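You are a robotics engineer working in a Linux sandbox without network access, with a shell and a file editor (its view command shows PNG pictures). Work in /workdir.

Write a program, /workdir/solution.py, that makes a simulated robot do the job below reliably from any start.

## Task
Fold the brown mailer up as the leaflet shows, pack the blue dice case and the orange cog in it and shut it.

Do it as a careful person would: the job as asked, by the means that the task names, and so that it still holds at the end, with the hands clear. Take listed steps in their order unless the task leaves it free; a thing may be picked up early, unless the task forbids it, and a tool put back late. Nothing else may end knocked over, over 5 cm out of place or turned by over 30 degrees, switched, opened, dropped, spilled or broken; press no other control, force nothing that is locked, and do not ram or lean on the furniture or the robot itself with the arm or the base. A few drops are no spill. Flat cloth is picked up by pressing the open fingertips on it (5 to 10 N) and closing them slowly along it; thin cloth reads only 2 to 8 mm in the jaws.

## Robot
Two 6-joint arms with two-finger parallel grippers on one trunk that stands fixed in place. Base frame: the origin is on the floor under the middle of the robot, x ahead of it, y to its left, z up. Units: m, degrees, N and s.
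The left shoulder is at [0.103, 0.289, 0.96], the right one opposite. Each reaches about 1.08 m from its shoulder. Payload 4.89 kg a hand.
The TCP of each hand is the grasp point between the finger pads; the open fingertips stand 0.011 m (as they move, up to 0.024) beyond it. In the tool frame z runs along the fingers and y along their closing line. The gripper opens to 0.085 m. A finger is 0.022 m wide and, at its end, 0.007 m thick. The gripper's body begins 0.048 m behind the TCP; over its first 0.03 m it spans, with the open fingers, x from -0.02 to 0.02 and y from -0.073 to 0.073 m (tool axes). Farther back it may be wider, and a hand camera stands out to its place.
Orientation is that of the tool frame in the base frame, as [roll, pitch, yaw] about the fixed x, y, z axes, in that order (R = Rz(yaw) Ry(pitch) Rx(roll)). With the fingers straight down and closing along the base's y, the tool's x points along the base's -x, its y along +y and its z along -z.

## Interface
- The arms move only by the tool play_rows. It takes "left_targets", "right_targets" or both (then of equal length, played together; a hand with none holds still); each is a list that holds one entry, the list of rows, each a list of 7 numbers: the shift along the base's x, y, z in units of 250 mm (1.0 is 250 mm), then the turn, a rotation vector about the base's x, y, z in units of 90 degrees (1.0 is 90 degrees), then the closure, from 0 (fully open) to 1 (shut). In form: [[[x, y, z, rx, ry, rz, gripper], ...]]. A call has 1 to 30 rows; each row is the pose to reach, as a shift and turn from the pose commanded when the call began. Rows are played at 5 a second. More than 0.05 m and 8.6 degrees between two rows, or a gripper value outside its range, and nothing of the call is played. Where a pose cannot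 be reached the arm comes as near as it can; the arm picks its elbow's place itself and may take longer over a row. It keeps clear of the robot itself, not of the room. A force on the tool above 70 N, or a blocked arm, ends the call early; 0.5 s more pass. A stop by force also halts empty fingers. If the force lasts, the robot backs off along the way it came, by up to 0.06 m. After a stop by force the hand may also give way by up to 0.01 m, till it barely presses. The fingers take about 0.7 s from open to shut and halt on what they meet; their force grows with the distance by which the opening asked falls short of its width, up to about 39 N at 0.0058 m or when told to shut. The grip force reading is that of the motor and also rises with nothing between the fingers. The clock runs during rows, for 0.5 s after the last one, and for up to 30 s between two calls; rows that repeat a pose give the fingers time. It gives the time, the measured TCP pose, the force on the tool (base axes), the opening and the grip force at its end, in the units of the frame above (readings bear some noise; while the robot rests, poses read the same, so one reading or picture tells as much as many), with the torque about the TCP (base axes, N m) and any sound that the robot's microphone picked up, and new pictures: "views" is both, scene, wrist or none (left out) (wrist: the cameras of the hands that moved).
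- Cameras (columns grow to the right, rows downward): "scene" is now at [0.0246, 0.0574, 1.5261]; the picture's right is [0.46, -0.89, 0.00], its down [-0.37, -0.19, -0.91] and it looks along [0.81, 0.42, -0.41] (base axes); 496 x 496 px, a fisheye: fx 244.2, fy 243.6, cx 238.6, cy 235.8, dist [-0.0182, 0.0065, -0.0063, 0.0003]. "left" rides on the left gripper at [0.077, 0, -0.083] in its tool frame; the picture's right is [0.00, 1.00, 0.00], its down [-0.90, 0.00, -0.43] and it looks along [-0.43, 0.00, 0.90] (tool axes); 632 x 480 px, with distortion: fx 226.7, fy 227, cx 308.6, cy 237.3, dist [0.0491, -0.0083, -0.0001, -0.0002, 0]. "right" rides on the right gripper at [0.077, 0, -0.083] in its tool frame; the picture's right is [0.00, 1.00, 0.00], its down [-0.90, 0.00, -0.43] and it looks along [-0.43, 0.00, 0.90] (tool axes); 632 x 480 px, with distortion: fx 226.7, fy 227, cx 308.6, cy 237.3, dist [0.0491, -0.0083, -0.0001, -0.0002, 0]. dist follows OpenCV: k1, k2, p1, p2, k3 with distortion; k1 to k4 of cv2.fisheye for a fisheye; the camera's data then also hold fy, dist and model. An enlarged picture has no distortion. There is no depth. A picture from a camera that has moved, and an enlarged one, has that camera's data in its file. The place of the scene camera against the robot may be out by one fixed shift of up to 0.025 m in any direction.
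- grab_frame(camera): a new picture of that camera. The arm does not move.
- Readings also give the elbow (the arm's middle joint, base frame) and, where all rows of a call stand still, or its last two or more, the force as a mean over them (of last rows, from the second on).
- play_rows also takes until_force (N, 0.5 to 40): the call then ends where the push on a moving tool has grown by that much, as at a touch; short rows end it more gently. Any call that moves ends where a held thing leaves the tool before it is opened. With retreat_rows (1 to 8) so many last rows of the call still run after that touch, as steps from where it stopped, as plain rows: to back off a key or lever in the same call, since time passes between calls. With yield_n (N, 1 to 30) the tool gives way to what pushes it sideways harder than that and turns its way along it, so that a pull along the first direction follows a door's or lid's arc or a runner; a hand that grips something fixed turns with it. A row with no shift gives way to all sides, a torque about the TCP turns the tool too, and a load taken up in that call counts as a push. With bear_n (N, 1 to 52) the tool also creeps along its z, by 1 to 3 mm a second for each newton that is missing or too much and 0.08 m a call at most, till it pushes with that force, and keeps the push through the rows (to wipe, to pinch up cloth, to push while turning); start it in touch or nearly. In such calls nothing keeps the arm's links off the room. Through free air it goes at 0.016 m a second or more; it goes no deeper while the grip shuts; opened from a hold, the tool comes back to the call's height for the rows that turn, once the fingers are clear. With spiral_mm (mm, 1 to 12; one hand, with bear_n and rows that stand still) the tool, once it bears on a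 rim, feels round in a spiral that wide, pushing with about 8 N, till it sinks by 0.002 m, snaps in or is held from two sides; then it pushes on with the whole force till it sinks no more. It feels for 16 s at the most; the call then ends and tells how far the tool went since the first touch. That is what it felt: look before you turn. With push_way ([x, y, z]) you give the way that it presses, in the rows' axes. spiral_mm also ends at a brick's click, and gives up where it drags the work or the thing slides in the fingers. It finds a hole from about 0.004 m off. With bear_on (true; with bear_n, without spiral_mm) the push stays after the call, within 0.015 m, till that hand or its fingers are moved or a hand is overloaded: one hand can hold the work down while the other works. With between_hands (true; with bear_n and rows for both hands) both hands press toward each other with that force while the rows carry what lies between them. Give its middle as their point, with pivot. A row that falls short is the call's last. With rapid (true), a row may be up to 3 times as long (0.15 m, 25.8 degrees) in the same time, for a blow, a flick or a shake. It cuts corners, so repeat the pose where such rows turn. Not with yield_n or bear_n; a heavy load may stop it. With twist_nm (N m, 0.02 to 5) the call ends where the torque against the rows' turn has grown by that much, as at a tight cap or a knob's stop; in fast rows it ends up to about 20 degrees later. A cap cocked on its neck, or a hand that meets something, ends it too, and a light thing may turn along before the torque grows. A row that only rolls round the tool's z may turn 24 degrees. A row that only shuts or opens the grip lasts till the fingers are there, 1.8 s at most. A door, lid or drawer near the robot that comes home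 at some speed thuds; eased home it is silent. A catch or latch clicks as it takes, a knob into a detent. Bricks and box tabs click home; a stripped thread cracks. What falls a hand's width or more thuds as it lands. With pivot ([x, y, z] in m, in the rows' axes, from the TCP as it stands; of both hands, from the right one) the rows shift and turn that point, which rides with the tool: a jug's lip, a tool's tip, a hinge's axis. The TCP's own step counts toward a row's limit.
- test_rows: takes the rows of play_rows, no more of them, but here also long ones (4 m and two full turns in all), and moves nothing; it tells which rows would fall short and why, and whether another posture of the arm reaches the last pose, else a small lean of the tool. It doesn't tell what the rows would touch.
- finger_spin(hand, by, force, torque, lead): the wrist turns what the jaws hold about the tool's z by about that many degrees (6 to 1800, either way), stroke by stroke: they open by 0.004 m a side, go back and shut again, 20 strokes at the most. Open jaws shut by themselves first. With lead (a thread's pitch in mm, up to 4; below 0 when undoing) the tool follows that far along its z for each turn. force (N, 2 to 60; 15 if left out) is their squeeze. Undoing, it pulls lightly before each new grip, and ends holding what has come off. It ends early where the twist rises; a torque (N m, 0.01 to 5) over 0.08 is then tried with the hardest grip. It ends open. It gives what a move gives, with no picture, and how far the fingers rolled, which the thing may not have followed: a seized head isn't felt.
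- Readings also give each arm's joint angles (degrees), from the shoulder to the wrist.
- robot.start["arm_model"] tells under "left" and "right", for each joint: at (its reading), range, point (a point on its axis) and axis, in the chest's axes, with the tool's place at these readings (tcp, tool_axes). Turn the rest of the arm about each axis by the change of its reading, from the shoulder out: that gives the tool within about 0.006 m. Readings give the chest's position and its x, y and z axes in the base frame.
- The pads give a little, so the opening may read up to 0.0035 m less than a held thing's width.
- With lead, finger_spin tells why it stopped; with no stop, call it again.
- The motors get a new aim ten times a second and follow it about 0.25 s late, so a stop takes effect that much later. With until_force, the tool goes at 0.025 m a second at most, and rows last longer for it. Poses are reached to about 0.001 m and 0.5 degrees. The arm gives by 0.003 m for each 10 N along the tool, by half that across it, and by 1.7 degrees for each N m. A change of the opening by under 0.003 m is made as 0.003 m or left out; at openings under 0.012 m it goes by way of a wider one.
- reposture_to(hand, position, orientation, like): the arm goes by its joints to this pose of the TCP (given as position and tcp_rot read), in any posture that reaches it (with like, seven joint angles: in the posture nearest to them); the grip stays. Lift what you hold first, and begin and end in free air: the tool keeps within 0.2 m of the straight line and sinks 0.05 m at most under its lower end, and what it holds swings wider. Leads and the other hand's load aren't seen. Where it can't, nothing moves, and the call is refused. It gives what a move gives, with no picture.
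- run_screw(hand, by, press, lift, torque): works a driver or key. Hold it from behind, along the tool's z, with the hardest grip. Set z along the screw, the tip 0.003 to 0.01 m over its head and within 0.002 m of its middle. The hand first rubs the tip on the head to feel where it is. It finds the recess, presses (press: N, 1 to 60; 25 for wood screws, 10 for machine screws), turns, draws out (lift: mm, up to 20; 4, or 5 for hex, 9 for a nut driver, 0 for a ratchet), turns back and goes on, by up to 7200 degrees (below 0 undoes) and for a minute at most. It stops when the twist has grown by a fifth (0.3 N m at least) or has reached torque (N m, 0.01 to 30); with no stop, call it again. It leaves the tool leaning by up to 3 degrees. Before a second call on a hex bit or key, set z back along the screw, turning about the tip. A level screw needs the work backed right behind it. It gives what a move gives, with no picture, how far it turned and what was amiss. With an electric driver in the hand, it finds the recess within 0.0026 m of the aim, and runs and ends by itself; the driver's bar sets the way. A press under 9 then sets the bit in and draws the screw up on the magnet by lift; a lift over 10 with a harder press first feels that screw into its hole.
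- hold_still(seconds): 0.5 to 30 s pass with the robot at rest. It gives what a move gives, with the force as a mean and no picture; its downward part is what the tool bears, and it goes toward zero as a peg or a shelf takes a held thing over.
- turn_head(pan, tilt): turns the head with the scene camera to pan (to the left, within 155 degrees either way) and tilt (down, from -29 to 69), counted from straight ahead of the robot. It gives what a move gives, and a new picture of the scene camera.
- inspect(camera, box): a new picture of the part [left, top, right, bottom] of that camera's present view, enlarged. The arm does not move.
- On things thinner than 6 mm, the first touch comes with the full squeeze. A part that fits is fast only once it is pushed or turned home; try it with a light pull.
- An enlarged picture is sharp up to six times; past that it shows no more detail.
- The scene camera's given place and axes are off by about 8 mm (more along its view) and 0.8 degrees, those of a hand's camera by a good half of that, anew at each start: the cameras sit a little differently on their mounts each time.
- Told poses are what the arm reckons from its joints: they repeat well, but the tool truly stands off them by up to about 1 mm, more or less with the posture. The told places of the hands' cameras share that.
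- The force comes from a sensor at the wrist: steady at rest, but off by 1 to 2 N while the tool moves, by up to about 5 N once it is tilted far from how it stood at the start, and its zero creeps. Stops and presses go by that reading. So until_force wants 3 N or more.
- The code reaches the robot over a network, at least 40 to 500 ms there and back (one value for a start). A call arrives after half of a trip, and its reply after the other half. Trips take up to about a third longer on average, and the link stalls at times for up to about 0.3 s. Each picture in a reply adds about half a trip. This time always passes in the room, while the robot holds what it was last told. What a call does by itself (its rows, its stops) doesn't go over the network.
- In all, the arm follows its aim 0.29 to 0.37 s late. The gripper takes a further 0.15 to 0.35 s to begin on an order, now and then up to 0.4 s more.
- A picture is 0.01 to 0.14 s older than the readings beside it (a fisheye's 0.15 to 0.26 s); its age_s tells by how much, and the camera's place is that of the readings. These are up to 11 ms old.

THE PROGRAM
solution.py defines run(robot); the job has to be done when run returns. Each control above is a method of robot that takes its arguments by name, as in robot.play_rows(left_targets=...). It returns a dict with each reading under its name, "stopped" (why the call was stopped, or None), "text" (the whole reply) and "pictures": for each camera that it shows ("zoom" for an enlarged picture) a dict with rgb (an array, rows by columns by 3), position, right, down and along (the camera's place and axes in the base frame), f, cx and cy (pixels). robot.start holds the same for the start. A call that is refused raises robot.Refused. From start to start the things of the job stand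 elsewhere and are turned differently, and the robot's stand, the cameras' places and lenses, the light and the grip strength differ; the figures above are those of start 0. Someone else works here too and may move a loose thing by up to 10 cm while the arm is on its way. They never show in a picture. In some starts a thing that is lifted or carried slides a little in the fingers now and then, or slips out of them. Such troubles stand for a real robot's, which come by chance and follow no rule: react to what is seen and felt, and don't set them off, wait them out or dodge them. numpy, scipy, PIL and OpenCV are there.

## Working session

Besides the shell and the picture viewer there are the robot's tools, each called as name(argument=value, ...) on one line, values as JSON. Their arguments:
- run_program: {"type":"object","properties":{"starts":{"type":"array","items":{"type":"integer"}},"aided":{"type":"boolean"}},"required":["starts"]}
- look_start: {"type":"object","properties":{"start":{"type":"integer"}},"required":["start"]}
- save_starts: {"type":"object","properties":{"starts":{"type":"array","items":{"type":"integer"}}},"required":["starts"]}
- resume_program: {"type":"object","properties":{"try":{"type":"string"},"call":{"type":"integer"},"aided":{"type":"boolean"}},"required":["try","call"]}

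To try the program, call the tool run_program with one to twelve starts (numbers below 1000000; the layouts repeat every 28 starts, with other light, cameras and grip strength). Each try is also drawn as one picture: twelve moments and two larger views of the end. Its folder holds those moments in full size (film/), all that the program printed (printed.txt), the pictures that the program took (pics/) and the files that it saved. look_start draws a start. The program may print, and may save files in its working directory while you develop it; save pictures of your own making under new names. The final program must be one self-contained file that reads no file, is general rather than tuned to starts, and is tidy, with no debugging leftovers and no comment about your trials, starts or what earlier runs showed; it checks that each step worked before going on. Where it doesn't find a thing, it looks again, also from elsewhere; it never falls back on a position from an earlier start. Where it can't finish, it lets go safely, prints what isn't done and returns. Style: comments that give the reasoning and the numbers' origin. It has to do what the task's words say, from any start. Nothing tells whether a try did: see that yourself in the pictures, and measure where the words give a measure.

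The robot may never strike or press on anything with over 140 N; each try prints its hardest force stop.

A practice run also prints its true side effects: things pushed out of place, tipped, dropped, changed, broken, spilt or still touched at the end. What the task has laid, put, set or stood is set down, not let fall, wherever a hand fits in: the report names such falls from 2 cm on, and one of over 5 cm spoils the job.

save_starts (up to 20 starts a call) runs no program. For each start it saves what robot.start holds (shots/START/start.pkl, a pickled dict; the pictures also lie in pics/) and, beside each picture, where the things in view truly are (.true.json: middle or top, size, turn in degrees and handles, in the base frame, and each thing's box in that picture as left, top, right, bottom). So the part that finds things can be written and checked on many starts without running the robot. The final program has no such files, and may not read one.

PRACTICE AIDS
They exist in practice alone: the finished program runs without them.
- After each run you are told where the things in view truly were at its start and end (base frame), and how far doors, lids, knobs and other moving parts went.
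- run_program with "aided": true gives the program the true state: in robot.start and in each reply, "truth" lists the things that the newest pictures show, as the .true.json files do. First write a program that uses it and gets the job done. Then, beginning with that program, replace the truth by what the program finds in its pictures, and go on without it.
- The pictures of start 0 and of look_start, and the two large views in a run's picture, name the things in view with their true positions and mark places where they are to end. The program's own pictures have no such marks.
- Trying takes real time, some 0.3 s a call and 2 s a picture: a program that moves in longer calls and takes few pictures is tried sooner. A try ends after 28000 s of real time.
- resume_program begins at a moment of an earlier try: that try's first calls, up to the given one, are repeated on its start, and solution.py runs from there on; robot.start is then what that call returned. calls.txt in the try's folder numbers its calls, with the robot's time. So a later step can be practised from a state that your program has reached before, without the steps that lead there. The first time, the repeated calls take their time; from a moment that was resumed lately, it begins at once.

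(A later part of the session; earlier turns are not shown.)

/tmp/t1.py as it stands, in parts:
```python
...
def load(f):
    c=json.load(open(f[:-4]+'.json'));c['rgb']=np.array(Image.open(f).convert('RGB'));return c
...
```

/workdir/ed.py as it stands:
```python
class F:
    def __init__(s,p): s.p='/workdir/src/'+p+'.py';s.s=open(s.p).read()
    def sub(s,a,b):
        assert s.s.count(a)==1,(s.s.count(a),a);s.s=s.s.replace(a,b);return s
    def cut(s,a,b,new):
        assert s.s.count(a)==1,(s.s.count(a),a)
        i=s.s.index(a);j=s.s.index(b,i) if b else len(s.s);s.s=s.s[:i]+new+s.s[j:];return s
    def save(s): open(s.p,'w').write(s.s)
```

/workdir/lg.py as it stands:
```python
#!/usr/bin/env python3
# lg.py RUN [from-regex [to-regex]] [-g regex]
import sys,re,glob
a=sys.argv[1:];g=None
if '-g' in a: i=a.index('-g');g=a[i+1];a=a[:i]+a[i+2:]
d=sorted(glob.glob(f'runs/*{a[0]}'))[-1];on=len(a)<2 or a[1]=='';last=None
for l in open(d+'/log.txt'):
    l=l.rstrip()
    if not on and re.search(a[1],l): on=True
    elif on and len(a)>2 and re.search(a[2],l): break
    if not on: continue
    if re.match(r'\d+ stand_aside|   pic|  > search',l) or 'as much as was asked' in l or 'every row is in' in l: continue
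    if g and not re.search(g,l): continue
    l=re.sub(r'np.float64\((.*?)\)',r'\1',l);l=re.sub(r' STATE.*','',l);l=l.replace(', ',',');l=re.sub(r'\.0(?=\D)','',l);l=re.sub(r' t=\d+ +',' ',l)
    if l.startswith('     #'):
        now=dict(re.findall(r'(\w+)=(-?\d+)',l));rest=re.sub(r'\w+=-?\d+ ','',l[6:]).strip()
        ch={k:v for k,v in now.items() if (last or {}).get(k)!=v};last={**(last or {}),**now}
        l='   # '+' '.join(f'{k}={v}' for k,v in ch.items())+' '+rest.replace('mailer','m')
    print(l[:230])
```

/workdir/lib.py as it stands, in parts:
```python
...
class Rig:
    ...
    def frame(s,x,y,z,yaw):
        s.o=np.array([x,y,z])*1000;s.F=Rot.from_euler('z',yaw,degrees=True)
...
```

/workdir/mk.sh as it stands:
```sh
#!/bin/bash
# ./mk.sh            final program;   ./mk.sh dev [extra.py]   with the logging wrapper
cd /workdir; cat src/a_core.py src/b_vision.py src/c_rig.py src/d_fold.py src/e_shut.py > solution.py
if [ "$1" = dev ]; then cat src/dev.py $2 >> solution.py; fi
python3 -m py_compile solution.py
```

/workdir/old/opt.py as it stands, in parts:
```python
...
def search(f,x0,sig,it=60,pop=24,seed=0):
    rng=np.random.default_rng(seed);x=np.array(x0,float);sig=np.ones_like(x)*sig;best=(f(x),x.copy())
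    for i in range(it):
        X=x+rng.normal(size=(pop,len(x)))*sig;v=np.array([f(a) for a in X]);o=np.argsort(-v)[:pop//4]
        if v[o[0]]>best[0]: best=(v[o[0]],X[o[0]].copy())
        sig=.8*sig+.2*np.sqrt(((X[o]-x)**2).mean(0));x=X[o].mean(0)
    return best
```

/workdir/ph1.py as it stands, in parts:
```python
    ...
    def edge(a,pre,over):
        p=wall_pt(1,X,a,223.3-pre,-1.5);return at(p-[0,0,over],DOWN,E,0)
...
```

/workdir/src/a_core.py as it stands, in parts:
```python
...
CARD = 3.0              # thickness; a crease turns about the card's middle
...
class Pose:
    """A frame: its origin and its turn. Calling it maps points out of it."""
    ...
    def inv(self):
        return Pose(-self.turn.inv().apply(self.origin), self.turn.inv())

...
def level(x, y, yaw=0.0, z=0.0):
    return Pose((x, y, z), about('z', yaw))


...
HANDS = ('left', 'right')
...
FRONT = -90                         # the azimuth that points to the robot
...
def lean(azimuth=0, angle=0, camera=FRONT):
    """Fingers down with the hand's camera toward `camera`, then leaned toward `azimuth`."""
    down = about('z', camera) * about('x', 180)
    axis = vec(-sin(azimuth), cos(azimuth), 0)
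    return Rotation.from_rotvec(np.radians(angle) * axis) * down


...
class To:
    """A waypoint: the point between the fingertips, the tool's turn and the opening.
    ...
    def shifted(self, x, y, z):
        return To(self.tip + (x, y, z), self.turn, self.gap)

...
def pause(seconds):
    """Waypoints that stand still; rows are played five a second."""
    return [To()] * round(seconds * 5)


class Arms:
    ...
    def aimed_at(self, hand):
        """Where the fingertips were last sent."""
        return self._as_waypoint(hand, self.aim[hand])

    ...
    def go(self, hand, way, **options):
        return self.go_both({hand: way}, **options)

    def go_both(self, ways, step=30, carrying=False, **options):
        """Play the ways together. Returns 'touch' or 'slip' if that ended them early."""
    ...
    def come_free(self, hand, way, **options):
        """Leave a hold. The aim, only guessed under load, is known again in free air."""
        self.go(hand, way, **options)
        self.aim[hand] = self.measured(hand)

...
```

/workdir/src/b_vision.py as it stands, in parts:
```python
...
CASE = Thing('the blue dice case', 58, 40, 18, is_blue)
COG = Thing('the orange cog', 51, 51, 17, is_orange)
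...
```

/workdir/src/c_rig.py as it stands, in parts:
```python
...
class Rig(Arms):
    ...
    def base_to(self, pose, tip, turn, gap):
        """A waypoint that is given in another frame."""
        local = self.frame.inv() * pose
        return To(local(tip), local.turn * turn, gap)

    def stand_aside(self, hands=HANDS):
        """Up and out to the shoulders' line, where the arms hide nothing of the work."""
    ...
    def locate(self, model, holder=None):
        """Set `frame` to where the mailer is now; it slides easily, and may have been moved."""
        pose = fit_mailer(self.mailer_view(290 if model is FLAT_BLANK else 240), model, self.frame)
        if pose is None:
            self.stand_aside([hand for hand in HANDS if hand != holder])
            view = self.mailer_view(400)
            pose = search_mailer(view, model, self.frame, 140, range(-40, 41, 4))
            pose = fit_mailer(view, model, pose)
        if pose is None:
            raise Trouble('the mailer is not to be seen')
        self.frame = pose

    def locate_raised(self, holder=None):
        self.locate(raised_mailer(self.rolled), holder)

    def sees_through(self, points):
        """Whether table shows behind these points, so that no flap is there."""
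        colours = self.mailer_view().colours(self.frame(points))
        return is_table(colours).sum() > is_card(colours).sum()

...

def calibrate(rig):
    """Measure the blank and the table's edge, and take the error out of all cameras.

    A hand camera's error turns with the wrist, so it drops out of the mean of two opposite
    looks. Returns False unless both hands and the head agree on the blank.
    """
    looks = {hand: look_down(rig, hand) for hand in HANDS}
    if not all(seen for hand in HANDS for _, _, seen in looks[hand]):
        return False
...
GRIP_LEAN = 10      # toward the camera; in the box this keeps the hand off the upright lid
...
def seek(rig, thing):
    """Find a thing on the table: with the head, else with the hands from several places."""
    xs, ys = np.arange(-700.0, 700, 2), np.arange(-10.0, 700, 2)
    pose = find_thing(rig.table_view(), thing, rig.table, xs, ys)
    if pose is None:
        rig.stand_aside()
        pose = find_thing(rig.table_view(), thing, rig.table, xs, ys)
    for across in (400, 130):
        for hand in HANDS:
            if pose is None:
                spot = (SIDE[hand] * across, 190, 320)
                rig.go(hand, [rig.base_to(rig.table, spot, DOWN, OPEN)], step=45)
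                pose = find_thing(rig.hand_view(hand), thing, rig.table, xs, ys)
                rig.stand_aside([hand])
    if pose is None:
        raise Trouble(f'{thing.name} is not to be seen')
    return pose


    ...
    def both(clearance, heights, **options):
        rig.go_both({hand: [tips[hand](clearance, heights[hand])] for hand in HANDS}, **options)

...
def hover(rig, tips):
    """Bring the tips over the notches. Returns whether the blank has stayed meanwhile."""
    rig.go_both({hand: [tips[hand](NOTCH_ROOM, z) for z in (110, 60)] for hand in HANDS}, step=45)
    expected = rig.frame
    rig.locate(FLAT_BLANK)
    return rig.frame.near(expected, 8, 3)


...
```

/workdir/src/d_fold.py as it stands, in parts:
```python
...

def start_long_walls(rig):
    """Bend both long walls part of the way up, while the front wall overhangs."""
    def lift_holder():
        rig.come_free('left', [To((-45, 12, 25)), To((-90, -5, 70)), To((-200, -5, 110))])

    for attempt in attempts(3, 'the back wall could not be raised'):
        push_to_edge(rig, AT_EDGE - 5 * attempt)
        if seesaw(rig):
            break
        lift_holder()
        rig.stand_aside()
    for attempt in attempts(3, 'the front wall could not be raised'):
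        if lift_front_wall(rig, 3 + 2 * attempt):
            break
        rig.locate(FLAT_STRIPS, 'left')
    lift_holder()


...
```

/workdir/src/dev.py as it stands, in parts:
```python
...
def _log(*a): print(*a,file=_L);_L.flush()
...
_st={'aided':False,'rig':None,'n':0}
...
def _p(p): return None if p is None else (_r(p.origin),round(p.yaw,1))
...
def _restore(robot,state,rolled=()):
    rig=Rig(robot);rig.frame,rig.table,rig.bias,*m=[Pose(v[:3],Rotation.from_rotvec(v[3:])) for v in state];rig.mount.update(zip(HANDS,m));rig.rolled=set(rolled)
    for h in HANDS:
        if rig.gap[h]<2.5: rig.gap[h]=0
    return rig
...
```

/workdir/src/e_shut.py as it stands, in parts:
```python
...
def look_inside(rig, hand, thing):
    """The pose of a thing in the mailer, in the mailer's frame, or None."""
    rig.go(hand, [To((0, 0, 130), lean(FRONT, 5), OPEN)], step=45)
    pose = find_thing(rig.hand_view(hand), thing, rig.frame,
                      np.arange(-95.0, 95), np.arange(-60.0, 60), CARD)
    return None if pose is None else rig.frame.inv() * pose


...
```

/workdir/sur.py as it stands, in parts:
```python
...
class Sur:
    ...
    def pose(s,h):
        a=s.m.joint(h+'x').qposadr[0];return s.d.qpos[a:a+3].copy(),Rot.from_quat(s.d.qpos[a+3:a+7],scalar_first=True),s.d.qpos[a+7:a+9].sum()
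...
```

```bash
cd /workdir; cat runs/038_start8/log.txt | sed 's/\.0\b//g; s/, /,/g' | cut -c1-200; sed -n 58,64p runs/037_start8/calls.txt
```

```text
28
0 | [557.1,43,764] F[1,-2.5,4.2] J[25,36,0,103,140,90,72] | [679,-253.8,762.8] F[0.5,-1.5,2.7] J[3,38,0,100,138,90,-44]
2 | [537.9,64.5,764.2] F[0.9,-2.6,4.2] J[24,34,0,108,142,90,70] | [660.7,-232.5,762.8] F[1.3,-2.1,4.9] J[5,37,0,102,139,90,-42]
4 | [520,84.7,764.1] F[1.3,-3,4.4] J[22,31,0,113,144,90,69] | [642.3,-211.5,763] F[1.8,-3,5] J[7,36,0,104,140,90,-40]
6 | [501.8,106.1,764.1] F[1.2,-3.5,5.6] J[21,29,0,117,147,90,68] | [623.5,-190.5,763] F[2.1,-3,5] J[10,35,0,106,141,90,-38]
8 | [483.1,127.3,763.8] F[1.9,-2.8,5.4] J[19,27,0,122,149,90,66] | [605.9,-169.9,763] F[1.3,-3.8,5.1] J[12,34,0,107,142,90,-35]
10 | [464.9,148,764] F[1,-3.2,4.6] J[18,24,0,126,151,90,65] | [586.4,-148.7,763.2] F[2.1,-3.1,5.7] J[14,34,0,108,142,90,-33]
12 | [477.7,154.6,763.9] F[-4.8,0.6,7.4] J[17,25,0,125,150,90,58] | [570.2,-152.4,762.9] F[3.8,-0.5,4.6] J[14,32,0,111,144,90,-27]
14 | [493.5,158.4,764] F[-5.1,-0.4,6.2] J[16,26,0,123,149,90,51] | [553.5,-156.6,763] F[2.7,-0.8,6.8] J[14,31,0,114,145,90,-21]
16 | [508.6,160.2,763.9] F[-7.5,1.3,10.9] J[15,27,0,121,148,90,45] | [536.2,-159.1,763] F[2.5,-0.1,5.9] J[14,29,0,117,146,90,-15]
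18 | [524.1,161.1,764.1] F[-6.8,1.1,9.3] J[14,28,0,119,146,90,38] | [518.4,-159.4,763] F[4.1,-1,7.5] J[15,28,0,120,148,90,-9]
20 | [538.9,159.9,764.1] F[-6.5,2.7,10] J[14,29,0,116,146,90,32] | [501.4,-158.6,763] F[4.4,-0.4,8.1] J[16,27,0,122,149,90,-2]
22 | [554.6,157.1,764.1] F[-5.3,0.4,6.5] J[14,31,0,114,144,90,26] | [484.1,-156.1,763] F[4.3,-2.5,7.7] J[17,26,0,124,150,90,5]
24 | [568.7,152.9,764.2] F[-6.5,3.1,9.8] J[14,32,0,111,143,90,20] | [467.4,-151.8,763] F[4.6,-2.9,8.3] J[17,25,0,126,151,90,11]
26 | [584,146.6,763.9] F[-4.6,4.7,9.3] J[14,34,0,108,141,90,14] | [451.1,-145.6,763.1] F[4.1,-3.7,8.5] J[19,24,0,128,152,90,19]
58 83.8 s play_rows
59 84.8 s play_rows
60 86.1 s play_rows
61 90.6 s play_rows
62 92.6 s play_rows
63 93.7 s play_rows
64 95.7 s play_rows
```

```bash
cd /workdir; cat > chk.py <<'E'
#!/usr/bin/env python3
# chk.py RUNPREFIX: anomalies in the logs
import sys,re,glob,numpy as np
for d in sorted(glob.glob(f'runs/{sys.argv[1]}*')):
    try: L=open(d+'/log.txt').read().split('\n')
    except: continue
    out=[];step='';maxf=(0,'');n=0;cnt={}
    for l in L:
        l=re.sub(r'np.float64\((.*?)\)',r'\1',l)
        if l.startswith('=='): step=l.split()[1]
        m=re.match(r'(\d+) (\w+):\d+ t=\d+ (\w*)',l)
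        if m:
            n=m.group(1)
            if m.group(3)=='slip': out.append(f'{n} slip in {m.group(2)}')
            for f in re.findall(r'F\[(.*?)\]',l):
                v=np.linalg.norm(eval(f))
                if v>maxf[0]: maxf=(round(v),m.group(2))
        m=re.search(r'locate moved \(\[(.*?)\], (.*?)\)',l)
        if m:
            v=eval(m.group(1));a=float(m.group(2))
            if np.hypot(v[0],v[1])>7 or abs(a)>3: out.append(f'{n} {step} moved {v[0]:.0f},{v[1]:.0f}/{a:.0f}')
        m=re.match(r'  > (\w+) ',l)
        if m:
            cnt[m.group(1)]=cnt.get(m.group(1),0)+1
            if re.search(r' \(?False',l) and not(m.group(1)=='sees_through' and step=='start_long_walls'): out.append(f'{n} {m.group(1)} False')
            if m.group(1)=='fit_mailer' and 'None' in l: out.append(f'{n} {step} nofit')
            if m.group(1)=='find_thing' and "', None" in l: out.append(f'{n} {step} nothing')
        if 'passed its limit' in l or 'REFUSED' in l or 'blocked' in l: out.append(f'{n} {l[:90]}')
    print(d[5:],'maxF',maxf,'things',cnt.get('find_thing'),'cal',cnt.get('calibrate'),'|','; '.join(out))
E
chmod +x chk.py; ./chk.py 037
```

```text
037_start1 maxF (37, 'set_long_walls') things 19 cal 2 | 
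037_start10 maxF (39, 'set_long_walls') things 19 cal 2 | 
037_start11 maxF (39, 'set_long_walls') things 15 cal 2 | 
037_start2 maxF (39, 'set_long_walls') things 19 cal 2 | 
037_start3 maxF (39, 'set_long_walls') things 19 cal 2 | 
037_start4 maxF (39, 'set_long_walls') things 21 cal 2 | 
037_start6 maxF (38, 'set_long_walls') things 21 cal 2 | 
037_start7 maxF (39, 'set_long_walls') things 19 cal 2 | 
037_start8 maxF (5, 'slide_blank') things 10 cal 1 | 60    ! ['stopped in row 20 (left hand): the force on the tool passed its limit at 70 N (the 
037_start9 maxF (39, 'set_long_walls') things 19 cal 2 | 
```

```bash
cd /workdir; ./lg.py 037_start4 '' '== square' -g 'find_thing|let_go' | cut -c1-150; ./lg.py 037_start4 '== pack' '== shut' -g 'find_thing|put_in|pack|set_down' | cut -c1-150
```

```text
  > find_thing ('the blue dice case',([860,-201.9,740],26.3),[([0.862,-0.203,0.749],-153,0)])
  > find_thing ('the orange cog',([654.8,321.7,740],-18.7),[([0.654,0.321,0.748],-144,0)])
  > find_thing ('the blue dice case',([859.6,-202.1,740],26.3),[([0.862,-0.203,0.749],-153,0)])
  > find_thing ('the blue dice case',([860.2,-204,740],26.3),[([0.862,-0.203,0.749],-153,0)])
29 let_go:797 | r [138.6,312.6,19.1] F[-0.8,-0.5,0.5] w84.8
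30 let_go:798 | r [138.8,312.5,109.6] F[-0.7,-0.4,0.3] w84.8
  > find_thing ('the blue dice case',([949,-157.3,740],26.3),[([0.951,-0.158,0.749],-153,0)])
  > find_thing ('the blue dice case',([949.3,-158.3,740],26.3),[([0.951,-0.158,0.749],-153,0)])
41 let_go:797 | r [398.8,387.3,18.7] F[-0.6,0.2,1] w85.2
42 let_go:798 | r [399,386.9,108.4] F[0.3,-0.7,0.4] w85.2
  > find_thing ('the blue dice case',([737,-445,740],-0.2),[([0.739,-0.447,0.749],-180,0)])
  > find_thing ('the orange cog',([654.8,321.7,740],-18.7),[([0.654,0.321,0.748],-144,0)])
  > find_thing ('the orange cog',([655,321.5,740],75.7),[([0.654,0.321,0.748],-144,0)])
  > find_thing ('the orange cog',([653.5,322.1,740],19.8),[([0.654,0.321,0.748],-144,0)])
56 let_go:797 | l [-255.2,-217.6,17] F[-0.4,-0.1,1] w85.2
57 let_go:798 | l [-255.4,-217.6,106.5] F[-0.4,-0.2,-0.4] w85.2
  > find_thing ('the blue dice case',([737,-445,740],-0.2),[([0.739,-0.447,0.749],-180,0)])
  > find_thing ('the orange cog',([742.6,444.5,740],-22),[([0.742,0.444,0.748],-143,0)])
== pack () after call 277
  > find_thing ('the blue dice case',([737.3,-444.1,739.2],-0.3),[([0.739,-0.447,0.749],-180,0)])
  > find_thing ('the blue dice case',([737.6,-447.1,739.2],-0.3),[([0.739,-0.447,0.749],-180,0)])
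286 put_in:1329 | r [210.2,-4.1,21.7] F[-0.9,-0.2,-0.4] w40.0
288 put_in:1332 | r [-0.3,-4.1,87.9] F[-0.1,0.1,-0.4] w40.0
  > find_thing ('the blue dice case',([616.9,-1.8,820.2],-2.1),[([0.624,-0.002,0.829],178,0)])
291 put_in:1338 | r [-0.2,1.1,87.9] F[-0.6,0.2,-0.4] w40.0
292 put_in:1339 | r [0.2,1.8,25.3] F[-1.1,0.2,-0.4] w40.0
293 set_down:808 touch | r [-0.4,2.5,10.5] F[-0.9,0.3,0.2] w40.0
  > find_thing ('the blue dice case',([629.4,-1.7,742.2],-2.1),[([0.63,-0.002,0.752],178,0)])
299 pack:1370 | r [-42,-0,35.2] F[-0.8,-0.5,-0.1] w0.0
300 pack:1371 | r [-41.8,0.2,10.9] F[-0.3,0.4,-0.2] w0.0
301 pack:1372 | r [19.3,-0.7,11] F[-0.6,0.4,-1.1] w0.0
302 pack:1373 | r [14,-0.2,111.1] F[-0.4,0.4,-1.5] w0.0
  > find_thing ('the blue dice case',([630.1,-53.9,742.2],1.7),[([0.631,-0.053,0.752],-178,0)])
  > find_thing ('the orange cog',([742.6,443.4,739.2],-18.7),[([0.742,0.444,0.748],-143,0)])
  > find_thing ('the orange cog',([740.8,444.7,739.2],44.7),[([0.742,0.444,0.748],-143,0)])
317 put_in:1329 | l [-210.6,-4.1,22.5] F[-0.9,0.6,0.1] w50.8
319 put_in:1332 | l [-15.6,-4.2,87.7] F[0.2,0,0] w50.8
  > find_thing ('the orange cog',([622,14.7,820.2],-86.4),[([0.624,0.013,0.83],-145,0)])
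322 put_in:1338 | l [-14.8,-3.3,88.1] F[-0.3,-0.6,-0.4] w50.8
323 put_in:1339 | l [-14.9,-2.9,25.6] F[-0.1,-0,0] w50.8
324 set_down:808 touch | l [-14.6,-2.6,9.6] F[-0.6,-0,1.2] w50.8
  > find_thing ('the orange cog',([626,13.4,742.2],82.2),[([0.625,0.012,0.751],-145,0)])
```

```bash
cd /workdir; cat > /tmp/e.py <<'E'
from ed import F
f=F('c_rig')
f.cut("    # The tips brush the table, so","    # They close along X",'''    # The tips run just clear of the table: their rubber would dig in if it dragged, and any
    # higher they could ride up on the card. One of them may be out past the table's edge.
    table = min(touch.values())
    floor = {hand: min(touch.get(hand, table), table + 1.5) for hand in HANDS}
    depth = {hand: floor[hand] + 0.3 for hand in HANDS}
''')
f.cut("    rig.go_both({hand: [rig.base_to(pose, grip[hand].tip","def hover(",'''    rig.go_both({hand: [rig.base_to(pose, grip[hand].tip, grip[hand].turn, 0) for pose in path]
                 for hand in HANDS}, step=14, until_force=15)
    middle = rig.frame(np.mean([rig.aimed_at(hand).tip for hand in HANDS], axis=0))
    swing = rig.aimed_at('left').turn * grip['left'].turn.inv()
    rig.table.origin[2] += np.mean(list(floor.values()))
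    rig.frame = level(*middle[:2], rig.frame.yaw + Pose(turn=swing).yaw, rig.table.origin[2])
    both(5, dict.fromkeys(HANDS, 1.5))
    both(8, dict.fromkeys(HANDS, 60))


''').save()
E
PYTHONPATH=. python3 /tmp/e.py; sed -n '/^def slide_blank/,/^def hover/p' src/c_rig.py; python3 - <<'E'
import json,glob,numpy as np
for s in range(28):
    T={}
    for f in glob.glob(f'/workdir/shots/{s}/pics/*.true.json'):
        d=json.load(open(f));d=d if isinstance(d,list) else d.get('things',d)
        for t in d: T[t['name']]=t
    o=[]
    for n in('brown mailer','blue dice case','orange cog'):
        if n in T:
            c=T[n]['centre'];o.append(f"{n.split()[-1]} {c[0]:.2f},{c[1]:.2f} r={np.hypot(c[0]-.103,abs(c[1])-.289):.2f}")
    print(s,*o,[n for n in T if 'mailer' not in n and n not in('blue dice case','orange cog')])
E
```

```text
def slide_blank(rig, tips, path):
    """Catch the blank between two fingertips in opposite notches, and move it along.

    Pressing on it would slip, but this holds it by its shape, and also centres it.
    """
    def both(clearance, heights, **options):
        rig.go_both({hand: [tips[hand](clearance, heights[hand])] for hand in HANDS}, **options)

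    both(NOTCH_ROOM, dict.fromkeys(HANDS, 9))
    touch = {}
    for hand in HANDS:
        if rig.go(hand, [tips[hand](NOTCH_ROOM, -7)], step=3, until_force=5):
            touch[hand] = rig.at(hand).tip[2]
    if not touch:
        raise Trouble('the table is not felt beside the blank')
    # The tips run just clear of the table: their rubber would dig in if it dragged, and any
    # higher they could ride up on the card. One of them may be out past the table's edge.
    table = min(touch.values())
    floor = {hand: min(touch.get(hand, table), table + 1.5) for hand in HANDS}
    depth = {hand: floor[hand] + 0.3 for hand in HANDS}
    # They close along X first, or one could catch at the step in the strip's edge.
    for clearance in (NOTCH_ROOM, (2, NOTCH_ROOM), 0.4):
        both(clearance, depth, step=6)
    grip = {hand: tips[hand](0.4, depth[hand]) for hand in HANDS}
    rig.go_both({hand: [rig.base_to(pose, grip[hand].tip, grip[hand].turn, 0) for pose in path]
                 for hand in HANDS}, step=14, until_force=15)
    middle = rig.frame(np.mean([rig.aimed_at(hand).tip for hand in HANDS], axis=0))
    swing = rig.aimed_at('left').turn * grip['left'].turn.inv()
    rig.table.origin[2] += np.mean(list(floor.values()))
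    rig.frame = level(*middle[:2], rig.frame.yaw + Pose(turn=swing).yaw, rig.table.origin[2])
    both(5, dict.fromkeys(HANDS, 1.5))
    both(8, dict.fromkeys(HANDS, 60))


def hover(rig, tips):
0 mailer 0.77,0.13 r=0.68 case 0.87,-0.24 r=0.77 cog 0.85,0.45 r=0.76 []
1 mailer 0.58,0.01 r=0.55 case 0.75,-0.29 r=0.65 cog 0.56,0.33 r=0.45 []
2 mailer 0.76,0.05 r=0.70 case 0.66,-0.34 r=0.56 cog 0.82,0.31 r=0.72 []
3 mailer 0.66,0.06 r=0.60 case 0.78,-0.14 r=0.69 cog 0.72,0.38 r=0.62 []
4 mailer 0.72,0.11 r=0.65 case 0.86,-0.20 r=0.76 cog 0.65,0.32 r=0.55 []
5 mailer 0.64,-0.03 r=0.60 case 0.81,-0.29 r=0.70 cog 0.82,0.23 r=0.72 []
6 mailer 0.73,0.11 r=0.66 case 0.65,-0.35 r=0.55 cog 0.59,0.33 r=0.49 []
7 mailer 0.66,-0.00 r=0.63 case 0.62,-0.31 r=0.52 cog 0.66,0.32 r=0.56 []
8 mailer 0.64,-0.12 r=0.56 case 0.67,-0.39 r=0.58 cog 0.56,0.12 r=0.48 []
9 mailer 0.64,-0.05 r=0.59 case 0.60,-0.28 r=0.50 cog 0.56,0.28 r=0.45 []
10 mailer 0.75,0.00 r=0.70 case 0.92,-0.23 r=0.82 cog 0.87,0.29 r=0.76 []
11 mailer 0.64,-0.06 r=0.59 case 0.59,-0.49 r=0.53 cog 0.81,0.21 r=0.71 []
12 mailer 0.73,-0.11 r=0.65 case 0.62,-0.39 r=0.53 cog 0.67,0.17 r=0.58 []
13 mailer 0.61,0.06 r=0.56 case 0.64,-0.39 r=0.55 cog 0.62,0.35 r=0.52 []
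14 mailer 0.69,-0.17 r=0.60 case 0.50,-0.36 r=0.41 cog 0.67,0.15 r=0.58 []
15 mailer 0.73,0.02 r=0.68 case 0.63,-0.45 r=0.56 cog 0.79,0.33 r=0.68 []
16 mailer 0.71,-0.01 r=0.67 case 0.61,-0.42 r=0.52 cog 0.88,0.38 r=0.78 []
17 mailer 0.68,-0.03 r=0.63 case 0.64,-0.34 r=0.53 cog 0.62,0.17 r=0.53 []
18 mailer 0.78,-0.03 r=0.73 case 0.63,-0.49 r=0.56 cog 0.61,0.26 r=0.51 []
19 mailer 0.69,0.09 r=0.62 case 0.77,-0.27 r=0.67 cog 0.89,0.28 r=0.79 []
20 mailer 0.62,0.10 r=0.55 case 0.71,-0.18 r=0.62 cog 0.83,0.33 r=0.73 []
21 mailer 0.66,-0.08 r=0.59 case 0.78,-0.41 r=0.69 cog 0.82,0.09 r=0.75 []
22 mailer 0.78,-0.16 r=0.69 case 0.81,-0.41 r=0.72 cog 0.53,0.11 r=0.47 []
23 mailer 0.70,-0.11 r=0.62 case 0.46,-0.38 r=0.37 cog 0.85,0.13 r=0.76 []
24 mailer 0.69,-0.12 r=0.61 case 0.58,-0.43 r=0.50 cog 0.69,0.20 r=0.59 []
25 mailer 0.61,-0.13 r=0.53 case 0.63,-0.47 r=0.55 cog 0.52,0.19 r=0.43 []
26 mailer 0.51,-0.05 r=0.47 case 0.70,-0.25 r=0.60 cog 0.68,0.16 r=0.59 []
27 mailer 0.74,0.15 r=0.65 case 0.71,-0.27 r=0.61 cog 0.67,0.43 r=0.59 []
```

```bash
cd /workdir; python3 - <<'E'
import pickle,numpy as np
s=pickle.load(open('shots/0/start.pkl','rb'))
m=s['arm_model']['right']
print(type(m), m.keys() if isinstance(m,dict) else len(m))
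for k,v in (m.items() if isinstance(m,dict) else enumerate(m)):
    if isinstance(v,list) and isinstance(v[0],dict):
        for j in v: print(j)
    else: print(k,v)
E
grep -h "test_rows\|fall short" runs/03*/log.txt | sort | uniq -c | sort -rn | head -5 | cut -c1-400
```

```text
<class 'dict'> dict_keys(['at', 'range', 'point', 'axis', 'slides', 'tcp', 'tool_axes'])
at [-42.34, -18.01, 0.0, 111.58, 93.62, 90.01, -42.35]
range [[-170.0, 170.0], [-95.0, 112.0], [0.0, 0.0], [2.0, 164.0], [-66.0, 273.0], [-170.0, 170.0], [-175.0, 175.0]]
point [[0.06, -0.42, 0.0], [0.1529, -0.318, 0.0], [0.1529, -0.318, 0.0], [-0.0324, -0.3263, 0.4042], [0.2568, -0.5898, 0.3798], [0.3423, -0.4959, 0.3798], [0.4163, -0.5634, 0.2798]]
axis [[0.0, 0.0, 1.0], [0.6735, 0.7392, 0.0], [0.0, 0.0, 0.0], [0.6735, 0.7392, 0.0], [-0.6735, -0.7392, 0.0], [-0.7392, 0.6735, -0.0009], [0.0005, -0.0007, -1.0]]
slides [False, False, False, False, False, False, False]
tcp [0.4164, -0.5635, 0.1378]
tool_axes [[-1.0, -0.0002, -0.0005], [-0.0002, 1.0, -0.0007], [0.0005, -0.0007, -1.0]]
```

```bash
cd /workdir; for s in 1 10; do ./lg.py 037_start$s 'hold_end' | cut -c1-130; done; for s in 2 3 4 6 7 9 11; do ./lg.py 037_start$s 'hold_end' | grep -A1 crease_tuck | sed -n '7,10p' | tr '\n' ' ' | sed 's/crease_tuck:[0-9]* | r//g' | cut -c1-200; echo; done
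```

```text
381 hold_end:1440 | l [-101.2,4.8,62.2] F[-2,-2,-0.6] w29.9
382 hold_end:1441 | l [-101.4,5,52.4] F[-1.5,-9.6,30.3] w33.6
  > fit_mailer ([480.2,3.1,740],-90.2)
  > locate moved ([-0.1,0,0],-0)
   # BW=89 FW=90 L=-1 LBE=90 LFE=90 LIW=93 LLW=90 LOW=90 LWT=86 RLW=92 RWT=91 m[1,-1,1]/0 case[52,4,12]/-86 cog[-15,-4,11]/146
384 crease_tuck:1453 | r [-0.1,56.4,228.4] F[-0.3,-0.1,0.7] w20.3
   # RIW=88 m[1,-1,1]/0
386 crease_tuck:1455 | r [0.1,30.3,224.6] F[1.1,-0.3,11.6] w20.3
   # BW=90 L=6 TF=1 m[1,-1,1]/0
388 crease_tuck:1456 | r [0.5,-7,202.6] F[1.3,-1.2,5.5] w20.3
   # L=7 TF=48 m[1,-1,1]/0
390 crease_tuck:1457 | r [0.2,-28,164.1] F[0,-0.6,3.6] w20.3
   # BW=91 L=10 TF=85 m[1,-1,1]/0
392 crease_tuck:1458 | r [0,19.6,241.2] F[-0.1,-0.2,-0.7] w20.3
   # L=2 TF=46 m[1,-1,1]/0
394 close_lid:1484 | r [0.1,59.5,198.6] F[-0.1,-0,0.4] w62.1
   #  m[1,-1,1]/0
396 close_lid:1487 | r [0.1,-15.5,76.1] F[-0.3,-2.2,2.5] w62.9
   # L=64 TF=112 m[1,-1,1]/0
398 close_lid:1489 | r [-0.1,-29.1,78.4] F[-0.8,4.3,3.3] w62.9
   # FW=89 L=67 TF=104 m[1,-1,1]/0
400 close_lid:1490 | r [0.1,-33.7,56.7] F[-0.1,-0.1,7.7] w62.9
   # L=91 TF=88 m[1,-1,1]/0
402 close_lid:1491 | r [230.1,-20,199.6] F[-0.4,0.2,-0.1] w62.1
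   #  m[1,-1,1]/0
404 shut:1514 | l [-162.5,1.4,135.4] F[-1.7,-2.4,-1.3] w29.9
  > fit_mailer ([480.4,4.4,740],-90.1)
  > locate moved ([-1.4,0.2,0],0.2)
   # RBE=90 RFE=90 ROW=90 m[1,-1,1]/0 case[52,5,12]/-86 cog[-15,-4,11]/146
407 lid_is_down:1498 | r [150,-40.1,159] F[0.7,0.3,1.2] w85.3
  > lid_is_down True
369 hold_end:1440 | l [-101.7,5.2,61.5] F[-0.5,-1,0.2] w30.0
370 hold_end:1441 | l [-101.3,5.5,53.2] F[-0.2,-8.3,28.8] w32.9
  > fit_mailer ([679.2,5.1,739.6],-89.3)
  > locate moved ([-0,0.2,0],0.1)
   # BW=89 FW=90 L=-1 LBE=90 LFE=90 LIW=95 LLW=92 LOW=90 LWT=85 RLW=93 RWT=86 m[0,-2,1]/0 case[51,3,12]/-88 cog[-15,-2,11]/-119
372 crease_tuck:1453 | r [-0.6,55.7,229.1] F[-0.1,0.5,0] w20.8
   # LIW=94 RIW=94 m[0,-2,1]/0
374 crease_tuck:1455 | r [-0.6,29.9,224.5] F[0.8,0.1,8.5] w20.8
   # BW=90 L=6 TF=1 m[0,-1,1]/0
376 crease_tuck:1456 | r [-0.8,-7.6,203.8] F[0.3,-0.9,5.4] w20.4
   # L=9 TF=43 m[0,-1,1]/0
378 crease_tuck:1457 | r [-0.8,-29.3,164.6] F[0.6,0.4,3.5] w19.9
   # BW=91 L=12 TF=80 m[0,-1,1]/0
380 crease_tuck:1458 | r [-0.8,19.4,241.7] F[-0.2,-0.2,-0.7] w19.9
   # L=2 TF=44 m[0,-1,1]/0
382 close_lid:1484 | r [0.1,58.8,198] F[0.3,-0.1,0] w62.4
   # LLW=91 m[0,-1,1]/0
384 close_lid:1487 | r [0.1,-15.7,76.8] F[-0.4,0.5,2.6] w63.1
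   # L=62 TF=112 m[0,-1,1]/0
   ! ['stopped in row 5 (right hand): the held thing left the tool; the commanded pose is now the measured one']
387 close_lid:1489 | r [-0.1,-30.3,79.2] F[-1,4.3,2.7] w62.8
   # FW=89 L=67 TF=104 m[0,-1,1]/-1
389 close_lid:1490 | r [0,-34.2,56.5] F[0.3,-0.5,6.7] w62.8
   # L=91 TF=88 m[0,-1,1]/-1
391 close_lid:1491 | r [229.8,-21,200.1] F[-0.5,-0.1,-0.5] w61.9
   #  m[0,-1,1]/-1
393 shut:1514 | l [-161.7,1.7,132.9] F[0.1,-0.6,-0.5] w30.0
  > fit_mailer ([677.9,6,739.6],-89.2)
  > locate moved ([-0.9,-1.3,0],0.1)
   # RBE=90 RFE=90 ROW=90 m[-0,-1,1]/0 case[51,3,12]/-87 cog[-15,-2,11]/-119
396 lid_is_down:1498 | r [149.9,-40.5,160.1] F[0.4,0.4,-0.8] w84.8
  > lid_is_down True
363  [-0.1,-29.2,164.3] F[0.9,-0,4.2] w19.8    # BW=91 L=11 TF=83 m[-0,-1,1]/-0 365  [0.4,19.1,241.6] F[-0.3,0.4,0.4] w19.8    # L=1 TF=45 m[-0,-1,1]/-0 

361  [0.1,-28.1,164.5] F[0.6,0,5.1] w20.0    # BW=91 L=11 TF=84 m[0,-2,1]/0 363  [0.1,19.8,241.2] F[-0.6,0.5,-0.1] w20.0    # L=1 TF=46 m[0,-2,1]/0 

373  [-0.2,-29,164.3] F[-1.2,-1.7,3.2] w20.0    # BW=91 L=10 TF=84 m[1,-0,2]/0 375  [0.3,18.9,241.3] F[-1.1,-0.6,-0.1] w19.6    # L=2 TF=46 m[1,-0,2]/0 

385  [-0.8,-29.7,164.2] F[0.4,-0.3,2.7] w19.9    # BW=91 L=11 TF=84 m[0,-1,1]/0 387  [-0.5,18.8,241.7] F[0.5,0.9,-0.4] w19.9    # L=2 TF=46 m[0,-1,1]/0 

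380  [-0,-27.9,163.8] F[-0.9,-0.9,3.9] w20.2    # BW=91 L=11 TF=84 m[-1,-2,1]/0 382  [0.5,19.5,240.7] F[-0.7,-0.5,0.1] w20.2    # L=2 TF=46 m[-1,-1,1]/0 

362  [0.2,-29.1,164.2] F[-0.2,-1,3.8] w19.7    # BW=91 L=12 TF=83 m[-0,-2,1]/-0 364  [0.1,18.9,241.5] F[0.3,-0.4,-0.1] w19.7    # L=1 TF=45 m[-0,-2,1]/-0 

347  [-0.6,-28.5,164.4] F[0.6,0.1,3.5] w20.0    # BW=91 L=11 TF=84 m[-1,-1,2]/-0 349  [0,18.8,241.8] F[-0.2,0.5,-0.4] w20.0    # L=2 TF=46 m[-1,-1,2]/-0 
```

```bash
cd /workdir; grep -E "^== (pack|shut)" runs/037_start2/log.txt; ./lg.py 037_start2 '== pack' '== shut' | cut -c1-120 | grep -v "fit_mailer" | head -60 | tail -22
```

```text
== pack () after call 267 STATE [[632.02, 1.36, 739.61, 0.0, 0.0, -1.569431], [509.86, 0.0, 739.61, 0.0, 0.0, -1.566018], [5.97, 35.47, -19.22, 0.011575, 0.005707, -0.010568], [2.43, -1.29, -2.27, 0.001042, -0.008391, 0.004829], [0.62, -1.92, 0.25, -0.007436, 0.003786, -0.004863]]
== shut () after call 320 STATE [[630.25, 2.67, 739.61, 0.0, 0.0, -1.551695], [509.86, 0.0, 739.61, 0.0, 0.0, -1.566018], [5.97, 35.47, -19.22, 0.011575, 0.005707, -0.010568], [2.43, -1.29, -2.27, 0.001042, -0.008391, 0.004829], [0.62, -1.92, 0.25, -0.007436, 0.003786, -0.004863]]
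295 look_inside:1315 | r [-0.2,-0.3,130.7] F[0.4,1,0.6] w85.1
  > find_thing ('the blue dice case',([639,-46.4,742.6],6.8),[([0.641,-0.047,0.752],-173,0)])
  > locate moved ([-0.1,0.2,0],0)
   #  m[-0,-1,1]/-0 case[50,10,12]/-84 cog[-442,116,8]/-137
  > find_thing ('the orange cog',([735.8,447,739.6],-89.7),[([0.738,0.447,0.748],134,0)])
301 pick:777 | l [-441.5,104.5,75.6] F[-0.1,-0.2,0.6] w85.1
  > find_thing ('the orange cog',([738,446.1,739.6],41.5),[([0.738,0.447,0.748],134,0)])
304 pick:786 | l [-441.4,116.1,37.1] F[-0.9,-0.8,0.5] w85.1
305 pick:787 | l [-441.3,116.3,6.7] F[0.1,-0.5,-0.1] w85.1
306 pick:788 | l [-441.2,115.7,6.9] F[-0.5,0,-0.7] w50.6
307 put_in:1329 | l [-210.2,-4.4,21.8] F[-0.3,-0.5,-0.7] w50.6
  > locate moved ([-0,-0.2,0],-0)
   # LBE=90 LFE=90 LOW=90 m[-0,-1,1]/-0 case[50,10,12]/-84 cog[-209,-4,24]/-136
309 put_in:1332 | l [-14.6,-4.2,88] F[-0.7,-0.2,-0.5] w50.6
  > find_thing ('the orange cog',([626.4,17,820.6],-82.6),[([0.626,0.017,0.83],135,0)])
312 put_in:1338 | l [-14.8,-4.3,88.1] F[-0.6,-0.3,-0.5] w50.6
313 put_in:1339 | l [-14.8,-3.9,25.1] F[-0.3,-0.7,0.3] w50.6
314 set_down:808 touch | l [-14.8,-3.9,9.7] F[-0.2,-0.4,1.3] w50.6
315 let_go:797 | l [-14.8,-4.3,11.9] F[-0.3,-0.6,0.7] w57.6
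316 let_go:798 | l [-15.2,-4.9,112.1] F[0.5,-0.5,-0.5] w57.6
317 look_inside:1315 | l [0,-0.1,130.2] F[-0,-0.9,0.2] w85.1
  > find_thing ('the orange cog',([628,17,742.6],78.6),[([0.626,0.017,0.751],135,0)])
```

```bash
cd /workdir; cat > /tmp/x2.py <<'E'
def drag(rig,hand,pose,thing,goal,force):
    spot=np.clip(pose.origin[:2],(-48,-14),(48,4))
    on=To((*spot,CARD+thing.height),lean(FRONT,GRIP_LEAN),0)
    rig.go(hand,[on.shifted(0,0,90)]+pause(0.6)+[on.shifted(0,0,8)])
    rig.go(hand,[on.shifted(0,0,-6)],step=3,until_force=force)
    now=rig.aimed_at(hand)
    d=np.array(goal)-pose.origin[:2]
    rig.go(hand,[now.shifted(*d,0)],step=4,bear_n=force,push_way=[0,0,-1])
    rig.come_free(hand,[rig.aimed_at(hand).shifted(0,0,90)])
    rig.stand_aside([hand]);rig.locate_raised()
    return look_inside(rig,hand,thing)
def experiment(robot):
    rig=_restore(robot,[[630.25, 2.67, 739.61, 0.0, 0.0, -1.551695], [509.86, 0.0, 739.61, 0.0, 0.0, -1.566018], [5.97, 35.47, -19.22, 0.011575, 0.005707, -0.010568], [2.43, -1.29, -2.27, 0.001042, -0.008391, 0.004829], [0.62, -1.92, 0.25, -0.007436, 0.003786, -0.004863]],HANDS)
    _st['rig']=rig
    for thing,hand,goals in((CASE,'right',[(60,-12),(48,0)]),(COG,'left',[(-50,-22),(-30,0)])):
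        p=look_inside(rig,hand,thing)
        for g in goals:
            p=drag(rig,hand,p,thing,g,5);_log('RESULT',g,_p(p))
        rig.stand_aside()
E
./mk.sh dev /tmp/x2.py
```

```text
(no output)
```

resume_program(try="037_start2", call=320, aided=true)

```text
start 2: the program ran to its end; ended at 631 s after 45 calls; force stops 0; side effects: none; picture: runs/039_start2/film.png
truly, at the start (base frame, m): brown mailer middle [0.762, 0.048, 0.741], turned -66.0 degrees; blue dice case middle [0.656, -0.337, 0.749], turned 164.0 degrees; brown mailer inside top [0.765, 0.05, 0.743], turned -66.0 degrees; orange cog middle [0.821, 0.31, 0.748], turned 134.0 degrees; brown mailer left inner wall middle [0.684, 0.226, 0.741], turned to 0.0 degrees (shut 90.0, open 0.0); brown mailer left wall top middle [0.698, 0.195, 0.741], turned to 0.0 degrees (shut 90.0, open 0.0); brown mailer left front ear middle [0.639, 0.119, 0.741], turned to -0.0 degrees (shut 90.0, open 0.0); brown mailer left outer wall middle [0.711, 0.163, 0.741], turned to -0.0 degrees (shut 90.0, open 0.0); brown mailer right front ear middle [0.73, -0.09, 0.741], turned to -0.0 degrees (shut 90.0, open 0.0); brown mailer left back ear middle [0.793, 0.186, 0.741], turned to 0.0 degrees (shut 90.0, open 0.0); brown mailer right inner wall middle [0.839, -0.13, 0.741], turned to 0.0 degrees (shut 90.0, open 0.0); brown mailer right wall top middle [0.826, -0.098, 0.741], turned to 0.0 degrees (shut 90.0, open 0.0); brown mailer front wall middle [0.683, 0.014, 0.741], turned to 0.0 degrees (shut 90.0, open 0.0); brown mailer right outer wall middle [0.812, -0.066, 0.741], turned to -0.0 degrees (shut 90.0, open 0.0); brown mailer left lid wing middle [0.875, 0.213, 0.741],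 turned to 0.0 degrees (shut 90.0, open 0.0); brown mailer back wall middle [0.84, 0.083, 0.741], turned to -0.0 degrees (shut 90.0, open 0.0)
truly, at the end (base frame, m): brown mailer middle [0.629, 0.002, 0.741], turned -89.0 degrees; blue dice case middle [0.627, -0.047, 0.752], turned -173.0 degrees; brown mailer inside top [0.633, 0.002, 0.743], turned -89.0 degrees; orange cog middle [0.618, 0.034, 0.751], turned 135.0 degrees
truly, parts that move: brown mailer left inner wall turns from 90 (shut) to 0 (open) degrees: 0 at the start, 0 to 100 on the way, 91.7 at the end; brown mailer left wall top turns from 90 (shut) to 0 (open) degrees: 0 at the start, -0.5 to 98.4 on the way, 87.7 at the end; brown mailer left front ear turns from 90 (shut) to 0 (open) degrees: -0 at the start, -74.4 to 162.6 on the way, 89.5 at the end; brown mailer left outer wall turns from 90 (shut) to 0 (open) degrees: -0 at the start, -0 to 90.4 on the way, 89.6 at the end; brown mailer right front ear turns from 90 (shut) to 0 (open) degrees: -0 at the start, -74.4 to 163.8 on the way, 89.5 at the end; brown mailer left back ear turns from 90 (shut) to 0 (open) degrees: 0 at the start, -78 to 163.9 on the way, 89.5 at the end; brown mailer right inner wall turns from 90 (shut) to 0 (open) degrees: 0 at the start, 0 to 100 on the way, 93.2 at the end; brown mailer right wall top turns from 90 (shut) to 0 (open) degrees: 0 at the start, 0 to 99.2 on the way, 86.1 at the end
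```

```bash
cd /workdir; ./lg.py 039_start2 -g 'drag|RESULT|#|locate' | cut -c1-150
```

```text
5 drag:1641 | r [48,4.6,28.6] F[0.2,1.4,1.1] w0.0
6 drag:1642 touch | r [47.9,3.9,22.7] F[0.8,1.6,1.1] w0.0
7 drag:1645 | r [58.1,-15.2,22.9] F[-1.3,3.3,5.1] w0.0
8 drag:1646 | r [58.4,-16.2,111.1] F[0,1.6,0.3] w0.0
  > locate moved ([0.5,-0.3,0],0)
   #  m[0,-1,1]/-0 case[59,-9,12]/-84 cog[-15,-4,11]/-136
RESULT (60,-12) ([59.1,-4.9,3],94.6)
14 drag:1641 | r [47.6,-4.5,29] F[0,1.4,0.9] w0.0
15 drag:1642 touch | r [48,-4.7,22.6] F[0.2,1.6,1.7] w0.0
16 drag:1645 | r [37.6,0.5,22.8] F[2.1,0.4,4.8] w0.0
17 drag:1646 | r [37,0,111.1] F[0.4,1.2,-0.3] w0.0
  > locate moved ([-0,0,0],-0)
   #  m[0,-1,1]/-0 case[49,-4,12]/-84 cog[-15,-4,11]/-136
RESULT (48,0) ([49.2,-3.1,3],95.7)
27 drag:1641 | l [-14,-1.7,28.4] F[-0.1,-0.5,0.4] w0.0
28 drag:1642 touch | l [-14,-1.7,21.7] F[-0.6,0.2,1.7] w0.0
29 drag:1645 | l [-48.9,-21.4,21.7] F[2.1,-0,6] w0.0
30 drag:1646 | l [-49.9,-22.2,108.9] F[-0.2,-0.1,-0.5] w0.0
  > locate moved ([-0.1,0,0],0)
   #  m[0,-1,1]/-0 case[49,-4,12]/-84 cog[-50,-24,11]/-136
RESULT (-50,-22) ([-49.5,-13.3,3],173.7)
36 drag:1641 | l [-48.1,-13.1,28] F[-0.3,-1,0.7] w0.0
37 drag:1642 touch | l [-48,-12.8,21.6] F[-0.4,-1.3,1.1] w0.0
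38 drag:1645 | l [-29.4,0.6,21.6] F[-2.7,-1.4,4.2] w0.0
39 drag:1646 | l [-28.8,0.8,110] F[-0.5,-0.7,-1.4] w0.0
  > locate moved ([-0.1,-0,0],-0)
   #  m[0,-1,1]/-0 case[49,-4,12]/-84 cog[-32,-11,11]/-136
RESULT (-30,0) ([-31.8,-6.9,3],0)
```

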